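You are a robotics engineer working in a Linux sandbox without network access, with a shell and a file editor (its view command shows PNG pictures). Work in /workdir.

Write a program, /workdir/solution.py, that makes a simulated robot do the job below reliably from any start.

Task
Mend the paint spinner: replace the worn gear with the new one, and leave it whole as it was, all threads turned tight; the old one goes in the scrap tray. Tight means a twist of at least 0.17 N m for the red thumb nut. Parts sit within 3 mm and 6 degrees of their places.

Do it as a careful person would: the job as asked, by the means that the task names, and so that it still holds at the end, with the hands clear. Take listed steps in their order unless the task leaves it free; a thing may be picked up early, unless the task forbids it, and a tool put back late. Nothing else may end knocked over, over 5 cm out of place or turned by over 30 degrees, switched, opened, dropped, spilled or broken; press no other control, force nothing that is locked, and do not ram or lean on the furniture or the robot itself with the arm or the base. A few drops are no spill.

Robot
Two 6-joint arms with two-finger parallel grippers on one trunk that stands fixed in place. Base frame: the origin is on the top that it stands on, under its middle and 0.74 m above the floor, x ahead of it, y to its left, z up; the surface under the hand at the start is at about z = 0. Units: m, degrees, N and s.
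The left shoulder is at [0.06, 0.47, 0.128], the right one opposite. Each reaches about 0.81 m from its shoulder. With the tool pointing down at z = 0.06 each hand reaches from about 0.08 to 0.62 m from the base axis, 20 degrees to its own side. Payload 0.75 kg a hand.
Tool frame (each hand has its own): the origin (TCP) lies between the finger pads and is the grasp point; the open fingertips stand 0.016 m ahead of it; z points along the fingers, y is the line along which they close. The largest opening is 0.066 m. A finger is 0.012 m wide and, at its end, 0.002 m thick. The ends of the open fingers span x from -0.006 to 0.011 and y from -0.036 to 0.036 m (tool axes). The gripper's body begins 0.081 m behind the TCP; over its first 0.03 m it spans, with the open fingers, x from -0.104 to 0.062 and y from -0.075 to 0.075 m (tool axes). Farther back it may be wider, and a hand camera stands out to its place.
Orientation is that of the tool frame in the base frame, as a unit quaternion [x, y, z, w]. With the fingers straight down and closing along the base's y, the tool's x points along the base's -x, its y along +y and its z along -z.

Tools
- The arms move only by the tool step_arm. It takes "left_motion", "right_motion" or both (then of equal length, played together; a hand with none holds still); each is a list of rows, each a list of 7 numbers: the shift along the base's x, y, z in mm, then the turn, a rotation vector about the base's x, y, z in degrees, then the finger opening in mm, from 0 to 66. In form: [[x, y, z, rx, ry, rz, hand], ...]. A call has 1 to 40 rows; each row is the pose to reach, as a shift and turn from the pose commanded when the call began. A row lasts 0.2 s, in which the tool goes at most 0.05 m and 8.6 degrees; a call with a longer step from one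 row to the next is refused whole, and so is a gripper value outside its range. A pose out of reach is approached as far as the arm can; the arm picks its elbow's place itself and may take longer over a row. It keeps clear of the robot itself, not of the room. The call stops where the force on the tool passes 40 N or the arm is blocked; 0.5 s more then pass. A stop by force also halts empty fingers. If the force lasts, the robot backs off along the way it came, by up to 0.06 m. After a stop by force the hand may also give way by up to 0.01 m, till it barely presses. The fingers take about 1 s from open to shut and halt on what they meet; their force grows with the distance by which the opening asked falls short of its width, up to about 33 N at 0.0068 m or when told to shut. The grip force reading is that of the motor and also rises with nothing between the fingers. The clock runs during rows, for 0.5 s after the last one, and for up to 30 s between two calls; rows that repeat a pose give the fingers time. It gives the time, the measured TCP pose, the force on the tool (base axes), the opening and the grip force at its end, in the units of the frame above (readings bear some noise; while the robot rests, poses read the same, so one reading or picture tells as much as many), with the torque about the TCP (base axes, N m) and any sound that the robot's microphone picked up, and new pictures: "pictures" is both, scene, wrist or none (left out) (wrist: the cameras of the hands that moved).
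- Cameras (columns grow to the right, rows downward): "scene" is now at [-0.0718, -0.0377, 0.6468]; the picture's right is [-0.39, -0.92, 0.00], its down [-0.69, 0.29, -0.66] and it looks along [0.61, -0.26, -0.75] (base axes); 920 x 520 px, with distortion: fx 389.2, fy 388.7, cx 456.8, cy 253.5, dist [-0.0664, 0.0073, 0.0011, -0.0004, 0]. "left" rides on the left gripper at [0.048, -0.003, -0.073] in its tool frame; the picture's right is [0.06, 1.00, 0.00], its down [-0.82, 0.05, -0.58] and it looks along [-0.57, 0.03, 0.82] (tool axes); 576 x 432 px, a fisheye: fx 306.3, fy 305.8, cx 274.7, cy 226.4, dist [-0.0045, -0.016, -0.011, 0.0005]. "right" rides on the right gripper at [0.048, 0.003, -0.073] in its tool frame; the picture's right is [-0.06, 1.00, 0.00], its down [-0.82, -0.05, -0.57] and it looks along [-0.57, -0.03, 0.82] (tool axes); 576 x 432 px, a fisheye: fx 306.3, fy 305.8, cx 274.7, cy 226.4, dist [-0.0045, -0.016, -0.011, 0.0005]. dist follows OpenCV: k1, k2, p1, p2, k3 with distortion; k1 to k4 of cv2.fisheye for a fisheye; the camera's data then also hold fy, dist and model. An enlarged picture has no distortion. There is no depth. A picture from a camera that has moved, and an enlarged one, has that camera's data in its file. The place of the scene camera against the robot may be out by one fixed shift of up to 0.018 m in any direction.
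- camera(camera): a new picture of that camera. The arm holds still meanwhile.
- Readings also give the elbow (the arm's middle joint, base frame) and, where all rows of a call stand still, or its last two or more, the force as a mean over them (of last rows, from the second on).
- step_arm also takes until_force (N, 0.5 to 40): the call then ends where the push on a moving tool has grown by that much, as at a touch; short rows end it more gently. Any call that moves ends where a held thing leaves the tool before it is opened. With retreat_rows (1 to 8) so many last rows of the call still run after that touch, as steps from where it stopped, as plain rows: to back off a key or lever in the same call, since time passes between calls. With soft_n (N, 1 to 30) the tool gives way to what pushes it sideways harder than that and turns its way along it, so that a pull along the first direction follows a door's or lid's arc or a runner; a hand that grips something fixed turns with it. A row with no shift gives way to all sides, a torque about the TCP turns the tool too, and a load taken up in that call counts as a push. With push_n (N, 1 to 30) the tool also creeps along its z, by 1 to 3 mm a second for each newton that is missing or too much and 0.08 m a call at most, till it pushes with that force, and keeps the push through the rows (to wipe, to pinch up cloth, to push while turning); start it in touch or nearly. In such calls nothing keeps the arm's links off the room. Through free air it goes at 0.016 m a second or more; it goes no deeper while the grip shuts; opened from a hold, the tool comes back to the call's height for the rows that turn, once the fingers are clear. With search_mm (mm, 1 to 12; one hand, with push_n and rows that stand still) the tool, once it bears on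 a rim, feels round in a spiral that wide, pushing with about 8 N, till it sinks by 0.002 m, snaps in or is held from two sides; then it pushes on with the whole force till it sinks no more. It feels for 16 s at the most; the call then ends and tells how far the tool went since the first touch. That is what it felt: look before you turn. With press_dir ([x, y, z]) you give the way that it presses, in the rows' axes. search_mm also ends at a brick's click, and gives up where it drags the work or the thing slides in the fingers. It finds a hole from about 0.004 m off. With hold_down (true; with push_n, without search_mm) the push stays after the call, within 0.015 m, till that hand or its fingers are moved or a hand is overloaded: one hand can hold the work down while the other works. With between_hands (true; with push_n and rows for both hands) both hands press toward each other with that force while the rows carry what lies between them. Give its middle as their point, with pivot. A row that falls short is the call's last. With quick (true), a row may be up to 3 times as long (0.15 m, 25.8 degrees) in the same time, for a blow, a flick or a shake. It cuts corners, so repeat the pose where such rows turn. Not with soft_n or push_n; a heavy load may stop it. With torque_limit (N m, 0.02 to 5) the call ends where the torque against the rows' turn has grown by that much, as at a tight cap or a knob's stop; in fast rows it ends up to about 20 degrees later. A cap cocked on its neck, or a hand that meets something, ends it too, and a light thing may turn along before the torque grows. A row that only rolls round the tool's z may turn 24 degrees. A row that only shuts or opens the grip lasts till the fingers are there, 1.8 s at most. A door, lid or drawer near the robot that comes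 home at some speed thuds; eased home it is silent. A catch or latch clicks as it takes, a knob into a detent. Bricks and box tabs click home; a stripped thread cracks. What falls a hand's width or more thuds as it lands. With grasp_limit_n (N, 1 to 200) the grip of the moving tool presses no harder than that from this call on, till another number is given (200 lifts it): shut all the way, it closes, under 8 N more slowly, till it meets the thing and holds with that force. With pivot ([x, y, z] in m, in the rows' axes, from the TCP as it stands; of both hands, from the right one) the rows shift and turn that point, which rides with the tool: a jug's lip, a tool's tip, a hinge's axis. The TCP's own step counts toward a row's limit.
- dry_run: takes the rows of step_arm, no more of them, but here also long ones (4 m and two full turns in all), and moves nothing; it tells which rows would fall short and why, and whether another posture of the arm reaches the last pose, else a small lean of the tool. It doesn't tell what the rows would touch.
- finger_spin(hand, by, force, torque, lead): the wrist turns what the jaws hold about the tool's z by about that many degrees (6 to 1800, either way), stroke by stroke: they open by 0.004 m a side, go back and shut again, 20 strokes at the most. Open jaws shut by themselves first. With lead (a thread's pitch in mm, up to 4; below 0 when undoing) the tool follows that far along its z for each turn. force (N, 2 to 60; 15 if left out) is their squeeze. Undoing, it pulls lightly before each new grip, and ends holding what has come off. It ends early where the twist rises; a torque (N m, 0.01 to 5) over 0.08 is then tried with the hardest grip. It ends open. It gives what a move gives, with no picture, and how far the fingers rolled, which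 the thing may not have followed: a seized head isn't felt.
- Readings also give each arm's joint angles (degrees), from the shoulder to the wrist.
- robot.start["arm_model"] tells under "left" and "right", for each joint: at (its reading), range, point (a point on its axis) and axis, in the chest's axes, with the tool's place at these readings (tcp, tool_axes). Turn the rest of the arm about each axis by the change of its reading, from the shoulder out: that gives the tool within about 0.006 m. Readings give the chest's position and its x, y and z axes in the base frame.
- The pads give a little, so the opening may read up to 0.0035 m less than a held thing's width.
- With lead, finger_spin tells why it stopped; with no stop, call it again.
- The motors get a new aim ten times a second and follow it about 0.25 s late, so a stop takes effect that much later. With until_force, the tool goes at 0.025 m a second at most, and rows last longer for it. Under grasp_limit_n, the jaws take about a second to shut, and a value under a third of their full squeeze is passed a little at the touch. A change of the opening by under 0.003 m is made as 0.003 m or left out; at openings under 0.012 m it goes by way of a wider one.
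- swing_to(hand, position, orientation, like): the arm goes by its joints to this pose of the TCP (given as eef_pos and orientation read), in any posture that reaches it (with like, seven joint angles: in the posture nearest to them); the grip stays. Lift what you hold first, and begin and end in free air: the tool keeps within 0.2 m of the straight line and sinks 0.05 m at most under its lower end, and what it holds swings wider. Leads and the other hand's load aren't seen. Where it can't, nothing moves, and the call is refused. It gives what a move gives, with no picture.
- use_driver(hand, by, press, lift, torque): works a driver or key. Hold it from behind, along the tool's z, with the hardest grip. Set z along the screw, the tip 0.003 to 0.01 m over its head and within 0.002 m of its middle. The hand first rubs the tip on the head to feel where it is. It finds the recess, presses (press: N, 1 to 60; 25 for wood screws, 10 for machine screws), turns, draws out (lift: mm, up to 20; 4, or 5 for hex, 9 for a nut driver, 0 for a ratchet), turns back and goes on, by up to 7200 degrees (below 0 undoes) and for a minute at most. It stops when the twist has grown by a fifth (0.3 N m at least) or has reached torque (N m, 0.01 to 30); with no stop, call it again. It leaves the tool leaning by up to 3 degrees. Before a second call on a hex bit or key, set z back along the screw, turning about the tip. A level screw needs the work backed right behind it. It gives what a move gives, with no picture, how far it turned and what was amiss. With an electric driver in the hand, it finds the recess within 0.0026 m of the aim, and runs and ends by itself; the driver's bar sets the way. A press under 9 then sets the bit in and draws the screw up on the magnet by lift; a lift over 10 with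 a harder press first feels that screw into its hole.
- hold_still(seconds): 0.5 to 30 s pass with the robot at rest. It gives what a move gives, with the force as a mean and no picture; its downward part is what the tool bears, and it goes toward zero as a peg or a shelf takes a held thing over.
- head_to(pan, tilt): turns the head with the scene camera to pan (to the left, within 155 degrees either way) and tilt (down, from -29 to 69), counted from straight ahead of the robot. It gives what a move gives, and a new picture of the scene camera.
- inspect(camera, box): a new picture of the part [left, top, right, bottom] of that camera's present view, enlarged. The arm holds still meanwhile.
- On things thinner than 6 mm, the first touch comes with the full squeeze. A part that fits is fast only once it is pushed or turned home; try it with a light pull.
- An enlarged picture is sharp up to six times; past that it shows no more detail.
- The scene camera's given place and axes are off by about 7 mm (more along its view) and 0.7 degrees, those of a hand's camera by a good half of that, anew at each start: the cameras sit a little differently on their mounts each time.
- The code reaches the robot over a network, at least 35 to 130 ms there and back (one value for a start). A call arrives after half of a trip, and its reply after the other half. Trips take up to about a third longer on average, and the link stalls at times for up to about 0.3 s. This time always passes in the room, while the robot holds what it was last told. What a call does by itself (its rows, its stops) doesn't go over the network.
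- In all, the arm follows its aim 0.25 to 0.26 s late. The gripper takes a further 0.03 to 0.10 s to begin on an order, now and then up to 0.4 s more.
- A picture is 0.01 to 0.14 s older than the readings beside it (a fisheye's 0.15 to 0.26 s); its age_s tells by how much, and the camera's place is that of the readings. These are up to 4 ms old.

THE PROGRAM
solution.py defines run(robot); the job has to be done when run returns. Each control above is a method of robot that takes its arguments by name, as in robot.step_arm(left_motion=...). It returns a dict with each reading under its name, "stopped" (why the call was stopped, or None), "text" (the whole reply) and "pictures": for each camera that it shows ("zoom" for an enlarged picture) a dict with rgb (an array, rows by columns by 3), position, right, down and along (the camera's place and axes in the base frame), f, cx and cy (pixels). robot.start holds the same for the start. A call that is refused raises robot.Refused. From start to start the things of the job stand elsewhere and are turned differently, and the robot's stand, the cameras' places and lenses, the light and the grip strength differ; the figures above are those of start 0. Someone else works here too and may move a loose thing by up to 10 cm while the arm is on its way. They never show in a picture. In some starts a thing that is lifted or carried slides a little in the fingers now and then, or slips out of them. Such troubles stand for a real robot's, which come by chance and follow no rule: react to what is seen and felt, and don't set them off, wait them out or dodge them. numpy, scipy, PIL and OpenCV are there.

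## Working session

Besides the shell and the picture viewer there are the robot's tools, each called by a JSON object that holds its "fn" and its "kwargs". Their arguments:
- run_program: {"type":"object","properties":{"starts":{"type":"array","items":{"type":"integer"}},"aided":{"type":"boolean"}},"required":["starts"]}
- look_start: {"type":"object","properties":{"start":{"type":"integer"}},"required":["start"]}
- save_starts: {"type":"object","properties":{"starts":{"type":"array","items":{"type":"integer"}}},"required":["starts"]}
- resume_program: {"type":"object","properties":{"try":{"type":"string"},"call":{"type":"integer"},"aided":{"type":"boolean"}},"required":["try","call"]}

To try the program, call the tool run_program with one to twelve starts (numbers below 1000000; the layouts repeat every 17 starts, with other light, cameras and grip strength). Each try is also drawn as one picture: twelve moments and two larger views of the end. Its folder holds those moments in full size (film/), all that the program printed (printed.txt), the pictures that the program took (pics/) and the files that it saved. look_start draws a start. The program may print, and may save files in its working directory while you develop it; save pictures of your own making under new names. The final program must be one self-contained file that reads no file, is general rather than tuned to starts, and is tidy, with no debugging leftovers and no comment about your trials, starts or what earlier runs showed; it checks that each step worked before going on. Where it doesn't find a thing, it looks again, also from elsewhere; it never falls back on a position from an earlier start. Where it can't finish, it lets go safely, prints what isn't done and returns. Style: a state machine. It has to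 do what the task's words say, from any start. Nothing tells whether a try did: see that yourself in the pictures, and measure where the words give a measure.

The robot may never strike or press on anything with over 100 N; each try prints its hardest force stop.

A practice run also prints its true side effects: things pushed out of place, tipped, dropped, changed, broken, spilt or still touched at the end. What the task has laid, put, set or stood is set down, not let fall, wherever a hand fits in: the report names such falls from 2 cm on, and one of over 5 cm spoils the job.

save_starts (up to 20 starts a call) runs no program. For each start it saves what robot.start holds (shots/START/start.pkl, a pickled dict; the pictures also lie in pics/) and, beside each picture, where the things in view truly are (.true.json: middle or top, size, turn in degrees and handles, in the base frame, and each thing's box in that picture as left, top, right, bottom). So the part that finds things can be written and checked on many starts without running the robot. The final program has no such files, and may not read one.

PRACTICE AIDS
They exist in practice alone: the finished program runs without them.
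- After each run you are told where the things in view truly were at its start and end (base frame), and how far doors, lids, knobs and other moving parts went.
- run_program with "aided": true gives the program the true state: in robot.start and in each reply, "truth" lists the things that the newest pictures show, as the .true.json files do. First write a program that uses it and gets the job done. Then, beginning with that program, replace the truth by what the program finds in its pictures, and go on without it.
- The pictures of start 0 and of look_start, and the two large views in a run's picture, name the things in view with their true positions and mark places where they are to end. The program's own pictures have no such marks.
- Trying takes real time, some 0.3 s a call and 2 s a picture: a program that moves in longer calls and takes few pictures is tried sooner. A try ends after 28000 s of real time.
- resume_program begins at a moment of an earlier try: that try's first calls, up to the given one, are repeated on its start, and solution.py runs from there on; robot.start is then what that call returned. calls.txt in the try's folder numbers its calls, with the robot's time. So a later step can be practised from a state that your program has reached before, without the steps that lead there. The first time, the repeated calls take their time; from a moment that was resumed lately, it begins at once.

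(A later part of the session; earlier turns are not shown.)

```bash
cd /workdir; sh(){ echo "== $1"; sed -n "$2p" runs/021_start$1/printed.txt | cut -c1-150 | sed 's/    */ /'; }; sh 21 415,452; sh 26 284,322; sh 28 292,330
```

```text
== 21
[383 530s] see platter m 1.00 [319.6 -50.   58.6] tilt [ 0. -0.] yaw -89.1 d [ 0.1 -0.2  0.1] 0.1s
[384 533s] settle [321.2 -50.1 120.5] e [ 1.32  1.03  3.03  0.33 -0.26  0.23] w 22.7 F [4.7, 7.4, 1.6]
[385 536s] settle [319.6 -53.  116. ] e [-0.28 -1.86 -1.51 -0.31  0.23 -0.25] w 22.7 F [-0.9, -1.6, -1.7]
[386 539s] settle [319.6 -49.6 119.2] e [-0.27  1.53  1.74  0.17 -0.1  -0.09] w 22.7 F [-1.3, -2.4, -1.8]
[387 542s] settle [319.6 -50.9 116.9] e [-0.27  0.23 -0.54 -0.07 -0.01 -0.09] w 22.7 F [2.3, 2.6, -1.0]
[388 542s] see red nut m 0.94 [319.8 -49.1  97.4] tilt [-0.5 -0.8] yaw -89.0 d [ 0.2  0.3 -0.2] 0.2s
[388 542s] hold [-1.7 -0.2 19.5] tilt [-0.5 -0.6] yaw 0.8
[389 542s] see platter m 0.99 [319.7 -49.8  58.4] tilt [0. 0.] yaw -89.1 d [ 0.2  0.3 -0.2] 0.1s
[390 546s] settle [320.2 -50.6 118.4] e [ 0.33  0.48  0.94  0.21 -0.18  0.04] w 22.7 F [0.9, 2.3, -0.1]
[391 546s] see red nut m 0.94 [320.3 -49.   99.3] tilt [-0.6 -0.9] yaw -89.0 d [-0.2 -0.3  0.4] 0.2s
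[391 546s] hold [-1.4 -0.1 19.1] tilt [-0.4 -0.5] yaw 0.7
[392 546s] see platter m 0.99 [319.5 -50.   58.7] tilt [ 0. -0.] yaw -89.1 d [-0.2 -0.2  0.3] 0.1s
[393 549s] settle [319.5 -51.8 114.5] e [-0.3  -0.68 -2.89 -0.04  0.14  0.1 ] w 22.7 F [2.7, 5.6, 0.2]
[394 549s] see red nut m 0.93 [319.6 -50.2  95.4] tilt [-0.4 -1. ] yaw -89.0 d [ 0.1  0.1 -0. ] 0.2s
[394 549s] hold [-1.4 -0.2 19.1] tilt [-0.6 -0.6] yaw 0.7
[395 549s] see platter m 0.97 [319.5 -50.   58.5] tilt [-0.  0.] yaw -89.1 d [-0.   0.  -0.2] 0.1s
[396 551s] press [318.6 -53.3 108.9] e [-0.9  -1.71  6.68  0.25 -0.04  0.1 ] w 22.7 F [-7.8, -10.9, 7.3]
[397 552s] press [319.6 -52.4 108.5] e [ 0.22 -0.61 10.2   0.41 -0.2   0.1 ] w 22.9 F [-7.1, -11.9, 9.4]
[398 552s] see red nut m 0.93 [319.5 -51.4  88.5] tilt [0.7 0.5] yaw -88.7 d [ 0.  -0.2 -0.8] 0.2s
[398 552s] hold [-1.3 -0.2 19.9] tilt [-0.5 -0.2] yaw 0.4
FIT: the red nut missed its pin
[398 552s] STATE RECOVER red nut real 2382
[399 555s] move [319.5 -52.5 134.8] e [ 0.13 -0.72 -0.2  -0.08 -0.04  0.08] w 22.4 F [3.4, 5.9, 0.6]
[400 555s] STATE FIT red nut real 2403
[401 558s] move [322.4 -46.7 136.4] e [ 1.63  1.11  1.44  0.24 -0.21  0.06] w 22.4 F [5.3, 7.0, 1.8]
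[402 558s] see platter m 0.99 [319.4 -50.7  58.3] tilt [ 0. -0.] yaw -88.9 d [-0.1 -0.7 -0.2] 0.1s
[403 560s] move [320.4 -51.1 136.6] e [ 1.    0.42  1.59  0.15 -0.03 -0.12] w 22.4 F [1.4, 1.7, 0.6]
[404 560s] see red nut m 0.89 [320.3 -49.8 118.4] tilt [-0.8 -1.2] yaw -93.5 d [-0.3  0.1  1.7] 0.2s
[404 560s] hold [-1.4  0.  18.2] tilt [-1.5 -1.1] yaw 4.9
[405 560s] see platter m 1.00 [318.9 -51.2  58.7] tilt [ 0.1 -0. ] yaw -88.9 d [-0.5 -0.6  0.4] 0.2s
[406 563s] settle [320.2 -52.1 117.5] e [ 0.66 -0.16  1.01 -0.04 -0.1  -0.13] w 22.4 F [1.7, 1.9, -0.1]
[407 563s] see red nut m 0.94 [320.2 -50.7  99.2] tilt [-0.6 -0.8] yaw -89.0 d [ 0.3  0.2 -0.1] 0.3s
[407 563s] hold [-1.6 -0.3 18.3] tilt [-1.5 -1.2] yaw 4.9
[408 563s] see platter m 1.00 [319.  -51.1  58.3] tilt [ 0. -0.] yaw -88.9 d [ 0.1  0.1 -0.4] 0.1s
[409 567s] settle [319.9 -53.1 114.4] e [ 0.59 -1.03 -1.75  0.    0.17  0.01] w 22.4 F [-1.0, -1.9, -1.7]
[410 570s] settle [317.9 -54.  115.1] e [-1.39 -1.94 -1.12 -0.48  0.16  0.17] w 22.4 F [-3.1, -5.0, -2.7]
[411 573s] settle [319.3 -48.2 118.9] e [ 0.02  3.85  2.7   0.41 -0.24 -0.23] w 22.4 F [4.3, 8.1, 1.1]
[412 576s] settle [319.9 -52.8 114.2] e [ 0.59 -0.74 -1.95 -0.08  0.09  0.18] w 22.4 F [-3.7, -5.0, -2.7]
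== 26
[276 422s] move [ 375.2 -197.7  134.9] e [-1.17  1.15 -0.75  0.22  0.04 -0.19] w 14.5 F [-0.5, -0.2, -1.8]
[277 422s] see new gear m 0.93 [ 372.7 -199.6  112.1] tilt [ 0.1 -0.2] yaw 4.8 d [-1.   0.2  0.2] 0.2s
[277 422s] hold [ 3.3  0.  22.8] tilt [ 0.2 -0.2] yaw 1.2
[277 422s] STATE FIT new gear real 1706
[278 425s] move [272.1 -43.2 136.5] e [-3.26  1.61  0.85  0.05  0.08 -0.1 ] w 14.5 F [-1.4, -3.1, -0.7]
[279 425s] see new gear m 0.94 [273.6 -46.  113.8] tilt [-0.1 -0.2] yaw -79.7 d [1.1 0.2 0.1] 0.3s
[279 425s] hold [ 3.2 -1.1 22.7] tilt [ 0.2 -0.4] yaw 1.2
[280 425s] see spinner m 0.73 [269.3 -13.9   8.9] tilt [ 0.  -0.1] yaw -79.6 d [-0.1  0.1  0. ] 0.2s
[281 429s] settle [274.3 -43.2  85.6] e [ 0.    0.74  0.55  0.47 -0.33 -0.18] w 14.5 F [1.2, 3.4, 0.1]
[282 429s] see new gear m 0.94 [275.5 -45.9  62.6] tilt [-0.5 -1.2] yaw -79.7 d [-0.6 -0.4 -0.2] 0.2s
[282 429s] hold [ 3.5 -0.3 22.9] tilt [ 0.4 -0.1] yaw 1.2
[283 429s] see spinner m 0.64 [269.2 -13.6   8.6] tilt [ 0.  -0.2] yaw -79.6 d [-0.1  0.3 -0.3] 2.0s
[284 433s] press [273.2 -44.9  77.1] e [-0.36  0.46  7.19  0.52 -0.38 -0.33] w 14.5 F [-4.7, -9.9, 10.6]
[285 434s] press [273.1 -44.9  76.3] e [-0.23  0.91 10.39  0.74 -0.3  -0.17] w 14.6 F [-4.5, -8.9, 13.2]
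[286 434s] see new gear m 0.95 [274.1 -48.2  54.4] tilt [0.3 0.9] yaw -79.7 d [0.2 0.1 0.9] 0.2s
[286 434s] hold [ 3.5 -0.5 21.9] tilt [ 0.7 -0.3] yaw 1.2
FIT: the new gear missed its pin
[286 434s] STATE RECOVER new gear real 1772
[287 439s] move [273.1 -46.1 137.3] e [-0.28 -0.35  1.58 -0.05 -0.04 -0.14] w 14.5 F [0.9, 0.9, -0.9]
[288 439s] STATE FIT new gear real 1792
[289 441s] move [266.8 -14.  137.7] e [-2.11 -2.57  2.05 -0.25  0.16  0.22] w 14.5 F [-3.6, -7.5, -2.8]
[290 441s] see spinner m 0.73 [269.8 -14.1   8.7] tilt [-0.1 -0.1] yaw -79.6 d [ 0.6 -0.6  0.1] 0.2s
[291 442s] move [273.5 -47.3 135.4] e [-1.75 -1.63 -0.26 -0.03  0.13 -0.48] w 14.5 F [0.0, -2.3, -1.4]
[292 442s] see new gear m 0.94 [274.3 -50.9 113.7] tilt [ 0.1 -0.1] yaw -79.9 d [-0.2 -0.5  0.3] 0.2s
[292 442s] hold [ 3.9 -0.3 21.6] tilt [ 0.7 -0.2] yaw 1.0
[293 442s] see spinner m 0.73 [269.3 -13.7   8.6] tilt [-0.  -0.1] yaw -79.6 d [-0.5  0.4 -0.1] 0.2s
[294 446s] settle [273.6 -43.8  82.6] e [-1.24 -0.73 -1.13 -0.38  0.36 -0.13] w 14.5 F [-1.1, -0.1, -2.1]
[295 446s] see new gear m 0.94 [274.7 -47.5  60.9] tilt [-0.1 -0.6] yaw -79.8 d [ 0.1 -0.3 -0. ] 0.2s
[295 446s] hold [ 4.3 -0.3 21.7] tilt [ 0.7 -0.1] yaw 1.1
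[296 446s] see spinner m 0.66 [269.4 -13.7   8.9] tilt [ 0.  -0.1] yaw -79.6 d [0.1 0.  0.3] 1.9s
[297 452s] settle [273.5 -43.6  83.7] e [-1.42 -0.93 -0.42 -0.09  0.13 -0.08] w 14.5 F [0.2, -0.7, -0.9]
[298 455s] settle [275.6 -41.4  85. ] e [ 0.67  1.28  0.92  0.38 -0.38  0.08] w 14.5 F [-0.4, -1.8, -0.7]
[299 458s] settle [275.2 -42.2  85.1] e [ 0.29  0.47  0.99  0.09 -0.01 -0.02] w 14.5 F [0.8, 1.8, -0.3]
[300 458s] see new gear m 0.96 [276.5 -45.3  63.4] tilt [-0.4 -1.2] yaw -79.5 d [0.1 0.4 0.1] 0.2s
[300 458s] hold [ 3.9 -0.5 21.6] tilt [ 0.6 -0.2] yaw 1.0
[301 458s] see spinner m 0.65 [269.4 -13.4   8.9] tilt [ 0.  -0.2] yaw -79.6 d [ 0.   0.3 -0. ] 2.3s
[302 464s] settle [274.3 -41.9  85. ] e [-0.48  0.9   1.01 -0.03  0.12  0.11] w 14.5 F [-4.1, -6.3, -1.7]
[303 467s] settle [276.1 -41.6  84. ] e [ 1.31  1.2   0.03  0.08 -0.1   0.11] w 14.5 F [1.4, 1.9, 0.3]
[304 470s] settle [275.  -43.7  84. ] e [ 0.21 -0.89  0.03 -0.07 -0.12 -0.14] w 14.5 F [0.1, 0.8, 1.0]
== 28
[275 385s] see spinner m 0.78 [270.6  -5.9   6.2] tilt [ 0.  -0.2] yaw -115.7 d [ 0.  -0.3  0. ] 0.3s
[276 389s] settle [271.6  -2.7 113.3] e [-0.28  0.63 -3.82 -0.1   0.02 -0.01] w 19.0 F [2.1, 6.4, -0.6]
[277 389s] see black gear m 0.86 [270.1  -5.   92.6] tilt [-0.3 -0.9] yaw -115.5 d [-0.5  0.1  0.1] 0.3s
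[277 389s] hold [ 3.   0.2 20.7] tilt [-0.4  0. ] yaw -0.8
[278 389s] see spinner m 0.71 [270.3  -6.    6.4] tilt [-0.  -0.2] yaw -115.6 d [-0.3 -0.1  0.2] 0.3s
[279 392s] settle [271.6  -3.3 115.4] e [-0.42  0.11 -1.76 -0.11  0.14  0.08] w 19.0 F [3.8, 8.5, -0.8]
[280 392s] see black gear m 0.86 [270.4  -5.4  94.5] tilt [-0.3 -0.9] yaw -115.5 d [ 0.4  0.3 -0.2] 0.3s
[280 392s] hold [ 2.6  0.1 20.9] tilt [-0.4 -0.1] yaw -0.8
[281 392s] see spinner m 0.72 [270.4  -5.7   6.3] tilt [-0.  -0.2] yaw -115.6 d [ 0.1  0.3 -0. ] 0.2s
[282 395s] press [271.   -4.  104.6] e [-0.71 -0.03  2.26  0.18 -0.07  0.05] w 19.0 F [-2.1, -3.5, 2.1]
[283 395s] see black gear m 0.90 [269.7  -6.5  83.7] tilt [0.3 0.3] yaw -115.5 d [-0. -0. -0.] 0.3s
[283 395s] hold [ 2.6  0.1 20.9] tilt [-0.4  0.1] yaw -0.9
[284 396s] press [271.7  -3.8  96.9] e [ 0.11 -0.23  2.37  0.25 -0.08  0.22] w 19.0 F [6.1, 13.5, 0.9]
[285 397s] press [271.6  -3.5  88.8] e [ 0.02  0.02  1.89  0.07 -0.04 -0.26] w 19.0 F [0.9, 0.1, 2.9]
[286 398s] press [271.6  -3.5  80.3] e [-0.04 -0.03  1.51  0.01  0.04 -0.19] w 19.0 F [0.5, 1.6, 2.7]
[287 399s] press [271.5  -3.7  71.8] e [-0.09 -0.19  1.5  -0.    0.03 -0.27] w 19.0 F [1.0, 0.7, 2.4]
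[288 401s] press [271.7  -3.5  63. ] e [ 0.06 -0.06  1.2  -0.01  0.01 -0.36] w 19.0 F [0.4, 0.9, 2.1]
[289 402s] press [271.5  -3.7  54.8] e [-0.16 -0.23  1.74  0.29 -0.09 -0.46] w 19.0 F [-0.1, -0.2, 2.9]
[290 403s] press [271.6  -3.3  51.8] e [-0.03  0.13  5.33  0.44 -0.14 -0.5 ] w 19.0 F [1.4, 2.2, 9.0]
[292 405s] grip [271.8  -3.5  52. ] e [ 0.2 -0.2  0.2  0.  -0.   0. ] w 41.2 F [4.4, 6.7, -1.8] q7 2.5 tw 0.02
[293 407s] move [271.1  -3.6 136.6] e [-0.46 -0.32  3.28  0.16  0.18 -0.04] w 41.2 F [-1.5, -2.4, -2.0]
[294 407s] see spinner m 0.76 [269.1  -8.2   6.3] tilt [0.2 0.3] yaw -115.6 d [-1.3 -2.5 -0. ] 0.3s
[295 407s] see black gear m 0.78 [270.6  -5.3  30.7] tilt [-0.1 -0.2] yaw -116.1 d [1.4 2.8 0.1] 0.6s
FIT: the black gear does not sit right
[295 407s] STATE RECOVER black gear real 1746
[297 410s] grip [270.   -5.2 137.7] e [-0.97 -1.12  1.21 -0.16  0.25  0.1 ] w 63.1 F [0.1, 0.2, -1.5] q7 2.4 tw -0.00
[298 411s] STATE PICK black gear real 1754
[299 412s] move [270.1  -6.6 135.8] e [-0.51 -1.21  2.48 -0.06  0.12 -0.03] w 63.1 F [-1.1, -2.1, -1.2]
[300 412s] see spinner m 0.80 [270.4  -5.2   6.4] tilt [ 0.  -0.2] yaw -115.6 d [1.3 3.1 0.1] 0.2s
[301 413s] move [271.6  -3.4 137.8] e [ 0.15  0.01  4.47  0.36 -0.09 -0.05] w 63.1 F [0.9, 4.0, 0.6]
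[302 413s] see black gear m 0.79 [270.1  -5.7  30.4] tilt [ 0.  -0.2] yaw -116.1 d [-0.2 -0.5 -0.3] 0.2s
[303 415s] move [271.2  -4.3 137.7] e [-0.06 -0.53  4.33  0.1  -0.02  0.03] w 40.2 F [-1.9, -3.0, -1.5]
[304 418s] settle [271.4  -2.4  68. ] e [-0.69 -0.58  0.6  -0.16 -0.02  0.12] w 40.2 F [-0.4, -1.1, -2.6]
[305 418s] see black gear m 0.72 [270.1  -5.9  30.8] tilt [0.  0.1] yaw -116.1 d [-0.1 -0.2  0.4] 0.3s
[306 420s] press [271.   -2.5  56.7] e [-0.37  0.87  2.43  0.36 -0.18  0.08] w 40.2 F [-1.1, -2.4, 1.4]
[307 421s] press [270.7  -3.4  52.3] e [-0.46  0.43  1.42  0.18 -0.13  0.06] w 40.2 F [-3.8, -7.6, 0.7]
[309 423s] grip [271.7  -3.9  52.5] e [ 1.   -0.49  0.27 -0.1  -0.06 -0.09] w 19.0 F [0.0, -2.9, 0.2] q7 1.7 tw 0.08
[310 428s] move [270.9  -4.2 138.2] e [ 0.26 -0.81  4.87  0.43 -0.06 -0.05] w 19.0 F [0.2, 0.1, -0.2]
[311 428s] see black gear m 0.87 [270.   -5.7 116.8] tilt [-0.  -0.4] yaw -116.5 d [0.6 0.3 0.4] 0.3s
```

```bash
cd /workdir; sh(){ echo "== $1"; sed -n "$2p" runs/021_start$1/printed.txt | cut -c1-150 | sed 's/    */ /'; }; sh 25 255,275; sh 25 398,452;  sh 23 422,462; sh 30 460,495
```

```text
== 25
[245 403s] hold [ 1.7 -0.2 21.5] tilt [0.2 0.1] yaw -0.7
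[245 403s] STATE FIT new gear real 1577
[246 406s] move [309.9 -80.4 134. ] e [ 0.23  0.42 -1.12  0.04  0.16  0.07] w 13.9 F [1.6, 4.1, 0.3]
[247 406s] see new gear m 0.92 [309.8 -81.7 112.3] tilt [ 0.2 -0.1] yaw -90.7 d [-0.2  0.2 -0.2] 0.2s
[247 406s] hold [ 1.4 -0.  21.7] tilt [0.3 0.2] yaw -0.8
[248 406s] see spinner m 0.63 [310.9 -47.5   8.2] tilt [ 0.  -0.2] yaw -90.9 d [ 0.2  0.4 -0.1] 2.0s
[249 412s] settle [312.2 -79.7  79. ] e [ 1.42 -0.07 -4.19 -0.11  0.05  0.05] w 13.9 F [4.8, 8.2, -1.3]
[250 412s] see new gear m 0.90 [312.2 -80.9  57.4] tilt [-0.4 -0.9] yaw -90.5 d [-0.2 -0.2  0.1] 0.3s
[250 412s] hold [ 1.6  0.2 21.6] tilt [0.3 0.3] yaw -1.1
[251 412s] see spinner m 0.51 [311.  -47.4   8.4] tilt [ 0.1 -0.1] yaw -91.6 d [0.2 0.1 0.2] 1.9s
FIT: the spinner is not where it should be
[251 412s] STATE RECOVER new gear real 1616
[252 417s] move [311.8 -80.4 138. ] e [ 0.96 -0.8   2.91  0.2  -0.29  0.14] w 13.9 F [3.4, 4.0, 0.5]
[253 418s] STATE FIT new gear real 1632
[254 419s] move [309.5 -46.2 137.2] e [-1.45 -0.81  2.15 -0.11  0.11  0.1 ] w 13.9 F [-4.1, -6.0, -2.0]
[255 419s] see spinner m 0.71 [310.6 -47.8   8.2] tilt [ 0.  -0.4] yaw -90.9 d [-0.3 -0.4 -0. ] 0.7s
[256 422s] move [311.6 -80.9 134.8] e [ 1.77  0.78 -0.27 -0.04 -0.08  0.24] w 13.9 F [5.3, 7.8, 0.0]
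[257 422s] see new gear m 0.88 [311.1 -81.7 113.4] tilt [-0.1 -0.5] yaw -90.7 d [-0.3  0.6  0.2] 0.2s
[257 422s] hold [ 1.1  0.5 21.4] tilt [0.2 0.2] yaw -1.0
[258 422s] see spinner m 0.63 [310.7 -47.5   8.1] tilt [ 0.  -0.2] yaw -90.9 d [ 0.1  0.3 -0.1] 2.1s
[259 428s] settle [310.2 -81.   83.2] e [-0.95 -0.9   0.32 -0.21  0.05 -0.16] w 13.9 F [2.5, 3.9, -0.7]
== 25
[365 599s] press [310.5 -44.6  76.1] e [-0.62  0.13 -1.6   0.05  0.15  0.06] w 27.6 F [0.4, 1.0, 2.1]
[366 600s] press [310.4 -44.7  66.7] e [-0.73 -0.13  0.63  0.3  -0.09  0.07] w 27.6 F [1.3, 2.3, 4.6]
[367 601s] press [310.7 -44.9  65.2] e [-0.42 -0.43  4.88  0.38 -0.01  0.07] w 27.6 F [1.4, 2.7, 12.9]
[369 604s] grip [310.1 -44.5  65.2] e [-0.6   0.4   0.01  0.24  0.08 -0.  ] w 49.6 F [1.1, 3.3, 0.0] q7 -30.1 tw -0.04
[370 605s] move [310.5 -44.7 135.6] e [-0.26  0.18  0.53 -0.   -0.01 -0.25] w 49.6 F [1.8, 2.7, 0.7]
[371 605s] see spinner m 0.67 [310.9 -47.7   8.2] tilt [-0.  -0.2] yaw -91.0 d [ 0.2 -0.3 -0.2] 2.6s
[372 605s] see bridge m 0.65 [310.5 -48.1  49.4] tilt [-0.6  0.2] yaw -90.9 d [-0.5 -0.2  0.7] 0.8s
[372 605s] STATE PICK platter real 2516
[373 610s] move [311.  -46.7 135.3] e [ 0.   -0.97  0.25 -0.39  0.09 -0.27] w 49.6 F [1.3, 2.1, 0.7]
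[374 610s] see spinner m 0.51 [310.7 -47.6   8. ] tilt [-0.1 -0.2] yaw -90.9 d [-0.2  0.2 -0.2] 3.0s
[375 618s] move [ 290.2 -461.4  229.7] e [ 0.2  -1.38 -0.29  0.08  0.34 -0.18] w 49.6 F [1.9, 2.1, 0.3]
[377 624s] move [310.5 -47.1 136.9] e [-3.03 -1.86  1.83 -0.25  0.16 -0.03] w 49.6 F [-5.3, -7.0, -2.5]
[378 624s] see spinner m 0.48 [310.7 -47.9   8.5] tilt [-0.1 -0.2] yaw -90.9 d [-2.8 -0.2  0.3] 3.0s
[379 629s] move [ 265.1 -125.3  231.3] e [ 0.11 -0.2   1.32 -0.04  0.21  0.14] w 49.6 F [2.5, 2.1, 0.8]
[381 631s] move [311.1 -47.9 135.5] e [ 0.07 -2.66  0.44 -0.41  0.    0.06] w 49.6 F [-2.2, -4.7, -3.4]
[382 631s] see spinner m 0.50 [310.8 -48.1   8.1] tilt [-0.1 -0.2] yaw -90.9 d [-0.2 -0.3 -0.1] 3.0s
[383 639s] move [233.2  -3.3 234.5] e [-0.37 -1.55  4.54  0.33  0.03 -0.07] w 49.6 F [0.2, 0.9, 2.3]
[385 644s] move [310.3 -47.9 133.6] e [-0.72 -2.66 -1.47 -0.25  0.16 -0.1 ] w 49.6 F [-0.2, -1.5, -2.1]
[386 644s] see spinner m 0.49 [310.5 -48.    8.1] tilt [-0.1 -0.1] yaw -90.9 d [-0.4 -0.3 -0.1] 3.0s
[387 650s] move [388.9 -94.1 231.8] e [ 0.57 -0.34  1.82  0.12  0.04 -0.21] w 49.6 F [-3.1, -4.8, -3.5]
[389 654s] move [308.3 -47.8 132.9] e [-0.14 -2.54 -2.19 -0.49  0.25 -0.02] w 49.6 F [-1.5, -2.9, -2.4]
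[390 654s] see spinner m 0.48 [309.9 -49.1   8.1] tilt [0. 0.] yaw -90.9 d [ 1.5 -1.3 -0.1] 3.0s
PICK: the spinner is nowhere to be seen
[390 654s] STATE RECOVER platter real 2658
[392 659s] grip [307.4 -49.4 131.8] e [-0.44 -1.31 -1.11 -0.23  0.   -0.11] w 65.5 F [-1.1, -3.0, -2.3] q7 -29.5 tw 0.00
[393 660s] STATE PICK platter real 2673
[394 661s] move [310.5 -44.9 137.8] e [-0.4   0.84  2.69  0.17 -0.16  0.06] w 65.5 F [-0.8, -0.7, 0.5]
[395 661s] see spinner m 0.47 [310.7 -47.6   8.2] tilt [-0.1 -0.3] yaw -90.9 d [-0.2  0.1 -0. ] 3.0s
[396 669s] move [ 288.2 -460.9  230. ] e [-1.79 -0.86  0.02 -0.03  0.22 -0.18] w 65.5 F [-2.0, 0.0, -2.0]
[398 674s] move [310.5 -44.8 133.7] e [-2.94  0.46 -1.38 -0.49  0.09  0.06] w 65.5 F [0.5, -1.1, -0.8]
[399 674s] see spinner m 0.50 [311.3 -48.1   8.1] tilt [-0.3 -0.1] yaw -90.9 d [-2.1 -0.3 -0.1] 3.0s
[400 680s] move [ 263.2 -125.5  228.1] e [-1.7  -0.38 -1.9  -0.25  0.35  0.34] w 65.5 F [-0.1, 1.3, -0.4]
[402 682s] move [309.6 -47.5 133.8] e [-1.33 -2.25 -1.27 -0.33  0.08  0.22] w 65.5 F [-1.5, -0.5, -2.5]
[403 682s] see spinner m 0.49 [309.7 -48.8   8.3] tilt [ 0. -0.] yaw -90.9 d [-1.2 -1.1  0.1] 3.0s
[404 690s] move [233.5  -2.3 231.7] e [-0.07 -0.55  1.74  0.29 -0.08 -0.07] w 65.5 F [3.2, 6.3, 2.5]
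[406 695s] move [310.8 -46.3 134. ] e [-0.13 -1.06 -1.07 -0.24  0.16 -0.27] w 65.5 F [-0.9, -2.0, -0.8]
[407 695s] see spinner m 0.48 [310.7 -47.8   8.3] tilt [-0.1 -0.3] yaw -90.9 d [-0.2 -0.1  0.1] 2.7s
[408 701s] move [388.4 -92.5 234.8] e [ 0.05  1.27  4.77  0.33 -0.49 -0.22] w 65.5 F [-0.8, -0.2, 0.8]
[410 704s] move [308.4 -47.6 135.3] e [-0.03 -2.35  0.22 -0.33  0.24  0.22] w 65.5 F [-2.1, -5.1, -3.2]
[411 704s] see spinner m 0.49 [310.3 -48.3   8.7] tilt [-0. -0.] yaw -90.8 d [ 1.9 -0.5  0.5] 2.9s
[412 709s] move [ 230.6 -108.1  134.4] e [-0.39 -0.4  -0.67 -0.31  0.11 -0.19] w 65.5 F [-0.5, -1.8, -1.8]
[413 709s] see spinner m 0.20 [ 227.7 -135.2   -2.7] tilt [-0.8  0.5] yaw 68.2 d [ -3.2 -25.  -10.9] 3.0s
PICK: the spinner is nowhere to be seen
[413 709s] STATE RECOVER platter real 2845
[415 713s] grip [ 229.9 -108.5  134.7] e [-0.41 -0.31  0.36  0.01 -0.05 -0.1 ] w 65.5 F [-2.1, -2.9, -1.2] q7 -24.1 tw -0.08
[416 714s] STATE PICK platter real 2858
[417 716s] move [314.3 -49.5 135.6] e [ 3.34 -3.8   0.54 -0.24  0.24 -0.11] w 65.5 F [0.4, -1.3, -1.0]
[418 716s] see spinner m 0.50 [311.  -47.5   8.3] tilt [-0.1 -0.2] yaw -90.9 d [0.1 0.3 0.1] 2.9s
[419 723s] move [ 287.9 -459.   230.9] e [-2.08  0.98  0.94 -0.02 -0.01 -0.18] w 65.5 F [-0.2, 2.5, 0.6]
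[421 729s] move [311.4 -44.6 134.9] e [-2.03  0.65 -0.14  0.07 -0.01  0.22] w 65.5 F [3.4, 5.0, 0.9]
[422 729s] see spinner m 0.49 [310.9 -47.4   8.3] tilt [-0.  -0.1] yaw -90.8 d [-2.5  0.3  0.1] 2.9s
[423 734s] move [ 264. -124.  229.] e [-1.    1.11 -0.98  0.06  0.27  0.09] w 65.5 F [3.1, 4.7, 3.0]
[425 736s] move [313.9 -43.8 134.2] e [ 0.38  1.44 -0.86 -0.25 -0.   -0.11] w 65.5 F [1.1, 3.1, -0.2]
[426 736s] see spinner m 0.53 [310.5 -48.2   8.3] tilt [ 0. -0.] yaw -90.8 d [-2.9 -0.5  0.1] 2.7s
[427 742s] move [  81.1 -234.4  135.7] e [-0.57 -2.05  0.64 -0.26  0.11 -0.04] w 65.5 F [0.3, -0.3, 0.2]
== 23
[389 589s] move [277.2  -7.9 135.8] e [-0.53 -0.52  1.11  0.03  0.29 -0.34] w 23.1 F [-5.2, -9.4, -4.1]
[390 589s] see red nut m 0.92 [278.1  -9.9 115.6] tilt [ 0.4 -0.1] yaw -56.9 d [ 0.   0.6 -0.1] 0.3s
[390 589s] hold [ 2.5  0.2 20.2] tilt [0.5 0. ] yaw 0.1
[391 589s] see platter m 1.00 [278.6  -9.7  58.3] tilt [-0. -0.] yaw -56.7 d [ 0.1 -0.1  0.2] 0.1s
[392 592s] settle [276.7  -6.8 117.7] e [-0.91  0.72 -0.4   0.21  0.03 -0.02] w 23.1 F [-0.3, 0.4, -1.6]
[393 592s] see red nut m 0.95 [277.4  -8.2  97.6] tilt [-0.4 -1.1] yaw -56.9 d [-0.5  0.3  0.1] 0.3s
[393 592s] hold [ 2.   0.5 20.1] tilt [ 0.4 -0. ] yaw 0.2
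[394 592s] see platter m 1.00 [278.4  -9.6  58.1] tilt [-0. -0.] yaw -56.7 d [-0.2  0.1 -0.2] 0.1s
[395 596s] settle [278.6  -7.6 120.4] e [0.68 0.03 2.62 0.11 0.   0.11] w 23.1 F [1.3, 3.5, 0.3]
[396 599s] settle [278.6  -6.1 119.8] e [ 0.68  1.53  2.04  0.57 -0.11 -0.3 ] w 23.1 F [3.8, 6.8, 1.2]
[397 602s] settle [278.9  -7.3 118.8] e [ 0.98  0.34  1.03  0.16 -0.15  0.11] w 23.1 F [2.3, 3.6, 0.9]
[398 605s] settle [277.2  -7.9 116.1] e [-0.73 -0.25 -1.69 -0.04 -0.04  0.12] w 23.1 F [2.9, 4.9, -1.0]
[399 608s] settle [277.2  -8.8 117.3] e [-0.73 -1.16 -0.5  -0.24  0.07 -0.14] w 23.1 F [-2.8, -4.1, -2.3]
[400 611s] settle [280.1  -7.6 118.3] e [ 2.18  0.02  0.52  0.11  0.   -0.15] w 23.1 F [3.2, 3.1, 0.9]
[401 614s] settle [276.3  -7.7 116. ] e [-1.63 -0.05 -1.8  -0.24  0.07  0.11] w 23.1 F [-0.7, 0.0, -0.7]
[402 617s] settle [277.7  -7.9 118.3] e [-0.22 -0.26  0.5  -0.09  0.11  0.11] w 23.1 F [-2.3, -3.5, -1.6]
[403 617s] see red nut m 0.94 [278.5  -9.4  98.2] tilt [-0.3 -0.7] yaw -56.4 d [ 0.2 -0.   0. ] 0.2s
[403 617s] hold [ 2.1  0.4 20.1] tilt [0.4 0. ] yaw 0.0
[404 617s] see platter m 1.00 [278.5  -9.6  58.3] tilt [-0. -0.] yaw -56.7 d [0.1 0.  0.3] 0.1s
[405 621s] settle [278.5  -6.6 119.1] e [ 0.62  1.02  1.09  0.17 -0.1  -0.21] w 23.1 F [-0.2, 0.6, -0.8]
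[406 624s] settle [277.1  -7.3 116.4] e [-0.78  0.33 -1.62 -0.03  0.01  0.11] w 23.1 F [0.2, 1.0, -1.1]
[407 627s] settle [276.9  -7.6 116.1] e [-0.98  0.03 -1.93 -0.13  0.06  0.11] w 23.1 F [1.1, 4.9, -0.6]
[408 630s] settle [279.3  -8.2 118.2] e [ 1.43 -0.6   0.18  0.12  0.05  0.1 ] w 23.1 F [1.4, 1.6, -1.3]
[409 633s] settle [277.5  -6.5 119.4] e [-0.38  1.13  1.39  0.02 -0.15 -0.16] w 23.1 F [2.5, 4.1, 0.8]
[410 636s] settle [277.3  -6.9 117.7] e [-0.58  0.73 -0.32 -0.03  0.01 -0.05] w 23.1 F [4.3, 10.5, 1.9]
[411 636s] see red nut m 0.95 [277.9  -8.6  97.6] tilt [-0.4 -1. ] yaw -56.5 d [-0.3 -0.1 -0. ] 0.3s
[411 636s] hold [ 2.   0.7 20.1] tilt [ 0.2 -0.1] yaw -0.2
[412 636s] see platter m 1.00 [278.3  -9.6  58.2] tilt [-0.1  0. ] yaw -56.7 d [-0.2 -0.  -0.2] 0.1s
[413 640s] settle [278.7  -9.4 117.3] e [ 0.74 -2.   -0.58 -0.06  0.01  0.05] w 23.1 F [-2.0, -3.0, -2.6]
FIT: the hand does not come to rest on its mark
[413 640s] STATE RECOVER red nut real 2626
[414 642s] move [279.   -8.5 137. ] e [ 1.05 -1.1   2.27 -0.06  0.    0.06] w 23.1 F [-0.1, -0.8, -1.0]
[415 642s] STATE FIT red nut real 2637
[416 645s] move [279.8  -8.1 134.8] e [ 0.49 -0.74  0.12 -0.01  0.12 -0.31] w 23.0 F [2.8, 5.6, 1.4]
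[417 645s] see platter m 1.00 [278.3  -9.3  58. ] tilt [ 0. -0.] yaw -56.7 d [-0.   0.3 -0.2] 0.1s
[418 648s] move [278.   -9.6 136.5] e [-0.04 -2.19  1.82 -0.07 -0.01 -0.12] w 23.0 F [-1.9, -5.1, -2.1]
[419 648s] see red nut m 0.94 [278.4 -11.8 116.7] tilt [0.2 0.3] yaw -56.7 d [-0.  -0.2  0.2] 0.2s
[419 648s] hold [ 2.1  0.8 19.9] tilt [0.4 0.1] yaw -0.4
[420 648s] see platter m 1.00 [278.9  -9.2  58.4] tilt [-0.1 -0.1] yaw -56.7 d [0.6 0.1 0.3] 0.1s
[421 652s] settle [277.4  -7.2 115.6] e [-1.08 -0.13 -2.26 -0.26 -0.03  0.1 ] w 23.0 F [1.4, 4.3, -1.4]
[422 652s] see red nut m 0.96 [278.1  -9.4  95.7] tilt [-0.4 -0.6] yaw -56.6 d [ 0.1 -0.3 -0. ] 0.3s
== 30
[421 601s] hold [-2.6 -0.3 18.9] tilt [-0.8 -0. ] yaw -0.2
[422 601s] see platter m 1.00 [359.4 -75.6  58.7] tilt [0. 0.] yaw -103.1 d [-0.1  0.1  0.1] 0.2s
[423 605s] settle [357.9 -79.2 116.9] e [-0.88 -1.66 -0.31 -0.37  0.17 -0.04] w 22.3 F [-2.2, -1.8, -3.0]
[424 608s] settle [359.5 -77.3 120.2] e [ 0.71  0.24  2.98  0.17 -0.14 -0.04] w 22.3 F [-1.4, -0.1, -1.7]
[425 611s] settle [359.8 -77.9 117.5] e [ 1.01 -0.36  0.29 -0.07 -0.03 -0.04] w 22.3 F [-0.1, -0.8, -0.7]
[426 614s] settle [357.7 -78.1 116.1] e [-1.08 -0.55 -1.12 -0.2   0.15 -0.03] w 22.3 F [-4.1, -2.5, -2.8]
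[427 616s] settle [359.1 -76.  118.1] e [ 0.31  1.55  0.88  0.33 -0.16 -0.03] w 22.3 F [1.8, 2.3, -1.3]
[428 620s] settle [359.2 -78.8 115.6] e [ 0.41 -1.27 -1.62 -0.28  0.24  0.04] w 22.3 F [0.9, 0.1, -1.6]
[429 622s] settle [360.  -77.5 117.6] e [ 1.21  0.04  0.29  0.01 -0.12  0.04] w 22.3 F [3.1, 4.2, -0.1]
[430 625s] settle [358.  -76.8 116.2] e [-0.78  0.76 -1.02  0.03  0.04  0.04] w 22.3 F [1.3, 1.3, -1.2]
[431 628s] settle [358.3 -78.4 116.2] e [-0.49 -0.85 -1.02 -0.14  0.06  0.29] w 22.3 F [-0.2, 0.1, -2.5]
[432 631s] settle [359.2 -78.5 116.8] e [ 0.41 -0.96 -0.41 -0.07 -0.03 -0.03] w 22.3 F [5.2, 4.9, 0.2]
[433 634s] settle [358.3 -78.3 116.9] e [-0.49 -0.75 -0.32 -0.13  0.06 -0.03] w 22.3 F [-1.8, -3.1, -2.8]
[434 637s] settle [359.4 -76.9 118.9] e [ 0.61  0.64  1.68  0.17 -0.14 -0.04] w 22.3 F [-0.1, 0.5, -1.2]
[435 637s] see red nut m 0.90 [360.2 -74.3  99.8] tilt [-0.7 -0.9] yaw -103.0 d [-0.3  0.2 -0.2] 0.2s
[435 637s] hold [-2.7 -0.  19.1] tilt [-0.8 -0. ] yaw -0.4
[436 637s] see platter m 1.00 [359.6 -75.4  58.5] tilt [-0. -0.] yaw -103.1 d [ 0.2  0.2 -0.2] 0.1s
[437 641s] settle [359.1 -77.3 118.5] e [-0.11  0.29  1.28  0.03  0.05 -0.2 ] w 22.3 F [-2.0, -2.9, -1.6]
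[438 641s] see red nut m 0.88 [360.  -74.8  99.6] tilt [-0.5 -0.6] yaw -103.3 d [ 0.1 -0.1  0.2] 0.2s
[438 641s] hold [-2.7 -0.2 18.9] tilt [-0.6 -0. ] yaw -0.5
[439 641s] see platter m 1.00 [359.5 -75.6  58.8] tilt [0.  0.1] yaw -103.1 d [-0.1 -0.1  0.3] 0.1s
[440 644s] settle [360.2 -75.8 117.6] e [ 1.21  1.85  0.3   0.28 -0.22  0.11] w 22.3 F [5.0, 4.7, 0.7]
[441 647s] settle [359.  -77.2 116.7] e [ 0.01  0.45 -0.61  0.07  0.05  0.11] w 22.3 F [3.3, 5.9, -0.5]
[442 647s] see red nut m 0.88 [360.1 -74.3  97.5] tilt [-0.6 -0.9] yaw -103.1 d [ 0.2  0.3 -0.3] 0.3s
[442 647s] hold [-3.  -0.3 19.3] tilt [-0.8 -0.1] yaw -0.4
[443 647s] see platter m 1.00 [359.5 -75.5  58.6] tilt [0. 0.] yaw -103.1 d [-0.   0.1 -0.2] 0.1s
FIT: the hand does not come to rest on its mark
[443 647s] STATE RECOVER red nut real 2684
[444 650s] move [358.2 -78.5 134.5] e [-0.76 -0.87  0.23  0.14 -0.05  0.02] w 22.3 F [2.0, 3.3, -0.1]
[445 650s] STATE FIT red nut real 2695
[446 652s] move [360.6 -74.1 134.7] e [-0.46 -0.71  0.42 -0.11 -0.09 -0.05] w 22.3 F [2.3, 3.8, 0.2]
[447 652s] see platter m 1.00 [360.1 -75.   58.5] tilt [-0.1 -0.1] yaw -103.1 d [ 0.6  0.5 -0. ] 0.1s
[448 654s] move [358.8 -78.5 136.2] e [-0.36 -1.11  1.93  0.21 -0.18 -0.29] w 22.3 F [-2.0, -2.4, -1.7]
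[449 654s] see red nut m 0.85 [359.2 -76.3 117.1] tilt [-0.2 -0.2] yaw -103.3 d [-0.6 -0.6  0.2] 0.2s
[449 654s] hold [-2.3  0.1 19.1] tilt [-0.6 -0.1] yaw -0.5
[450 654s] see platter m 1.00 [359.5 -75.4  58.5] tilt [0.  0.1] yaw -103.1 d [-0.6 -0.4 -0.1] 0.1s
```

```bash
cd /workdir && ls && wc -l src/* && cat build.sh && cat ed.py && cat src/a_head.py
```

```text
a2.py
baseT.pkl
build.sh
cam.py
dev.json
dev2.py
dev3.py
dev4.py
devlib.py
e1.py
e10.py
e11.py
e12.py
e2.py
e3.py
e4.py
e5.py
e6.py
e7.py
e8.py
e9.py
ed.py
f1.py
f2.py
f3.py
g1.py
g10.py
g2.py
g3.py
g4.py
g5.py
g6.py
g7.py
g8.py
g9.py
kin.py
layouts.py
p1.py
pics
plot.py
rl.py
runs
shots
solution.py
src
src_018
src_019
src_021
start0
tools_sheet.py
view
vis0.py
vt.py
   84 src/a_head.py
  120 src/b_shapes.py
  179 src/c_view.py
  231 src/d_arm.py
  531 src/e_job.py
   87 src/z_dev.py
 1232 total
#!/bin/bash
# build.sh dev '{json}' | final
cd /workdir
cat src/a_head.py src/b_shapes.py src/c_view.py src/d_arm.py src/e_job.py > solution.py
if [ "$1" = dev ]; then cat src/z_dev.py >> solution.py; echo "${2:-{\}}" > dev.json; fi
python3 -c "import ast;ast.parse(open('solution.py').read())" && wc -l solution.py && cat dev.json
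def sub(f, a, b, n=1):
    s=open(f).read(); assert s.count(a)>=1, (f,a); open(f,'w').write(s.replace(a,b,n))
def between(f, a, b, new):
    s=open(f).read(); i=s.index(a); j=s.index(b,i); open(f,'w').write(s[:i]+new+s[j:])
H='src/a_head.py'; S='src/b_shapes.py'; V='src/c_view.py'; J='src/e_job.py'; A='src/d_arm.py'; Z='src/z_dev.py'
"""Mends the paint spinner: strips it, scraps the worn gear, fits the new one and builds it up again.

Lengths are in mm and angles in degrees. Poses are 4 x 4 matrices in the frame of the arm's readings.
"""
from contextlib import suppress
from dataclasses import dataclass
from enum import Enum, auto
from itertools import product

import cv2
import numpy as np
from numpy.linalg import inv, norm
from scipy.optimize import least_squares
from scipy.spatial.transform import Rotation


# ---------------------------------------------------------------------------------------- poses

UP = np.array([0., 0., 1.])


def pose(x=0., y=0., z=0., rx=0., ry=0., rz=0.):
    """A pose from a position and a rotation vector."""
    T = np.eye(4)
    T[:3, :3] = Rotation.from_rotvec([rx, ry, rz], degrees=True).as_matrix()
    T[:3, 3] = x, y, z
    return T


def down(x, y, z, yaw):
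    """The tool pointing down, with its x axis (the camera's side) along the azimuth yaw."""
    return pose(x, y, z, rz=yaw) @ pose(rx=180)


def gap(A, B):
    """The shift and the turn, in base axes, that lead from pose B to pose A."""
    turn = Rotation.from_matrix(A[:3, :3] @ B[:3, :3].T).as_rotvec(degrees=True)
    return np.r_[A[:3, 3] - B[:3, 3], turn]


def moved(T, shift=(0, 0, 0), turn=(0, 0, 0)):
    """T shifted, and turned about its own origin, in base axes."""
    out = pose(0, 0, 0, *turn) @ T
    out[:3, 3] = T[:3, 3] + shift
    return out


def raised(T, by):
    return moved(T, (0, 0, by))


def apply(T, points):
    return np.asarray(points, float) @ T[:3, :3].T + T[:3, 3]


def frame(axes, origin):
    """A pose from three rounded axes and an origin in metres."""
    u, _, v = np.linalg.svd(np.array(axes, float).T)
    T = np.eye(4)
    T[:3, :3], T[:3, 3] = u @ v, np.array(origin) * 1000
    return T


def heading(vector):
    return np.degrees(np.arctan2(vector[1], vector[0]))


def facing(T, yaw):
    """T turned about its own z, which points up, until its x has this heading."""
    return T @ pose(rz=yaw - heading(T[:3, 0]))


def angle(a, b):
    return np.degrees(np.arctan2(norm(np.cross(a, b)), a @ b))


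def wrap(value, period=360):
    return (value + period / 2) % period - period / 2


def span(half, step):
    count = int(round(half / step))
    return np.arange(-count, count + 1) * step
```

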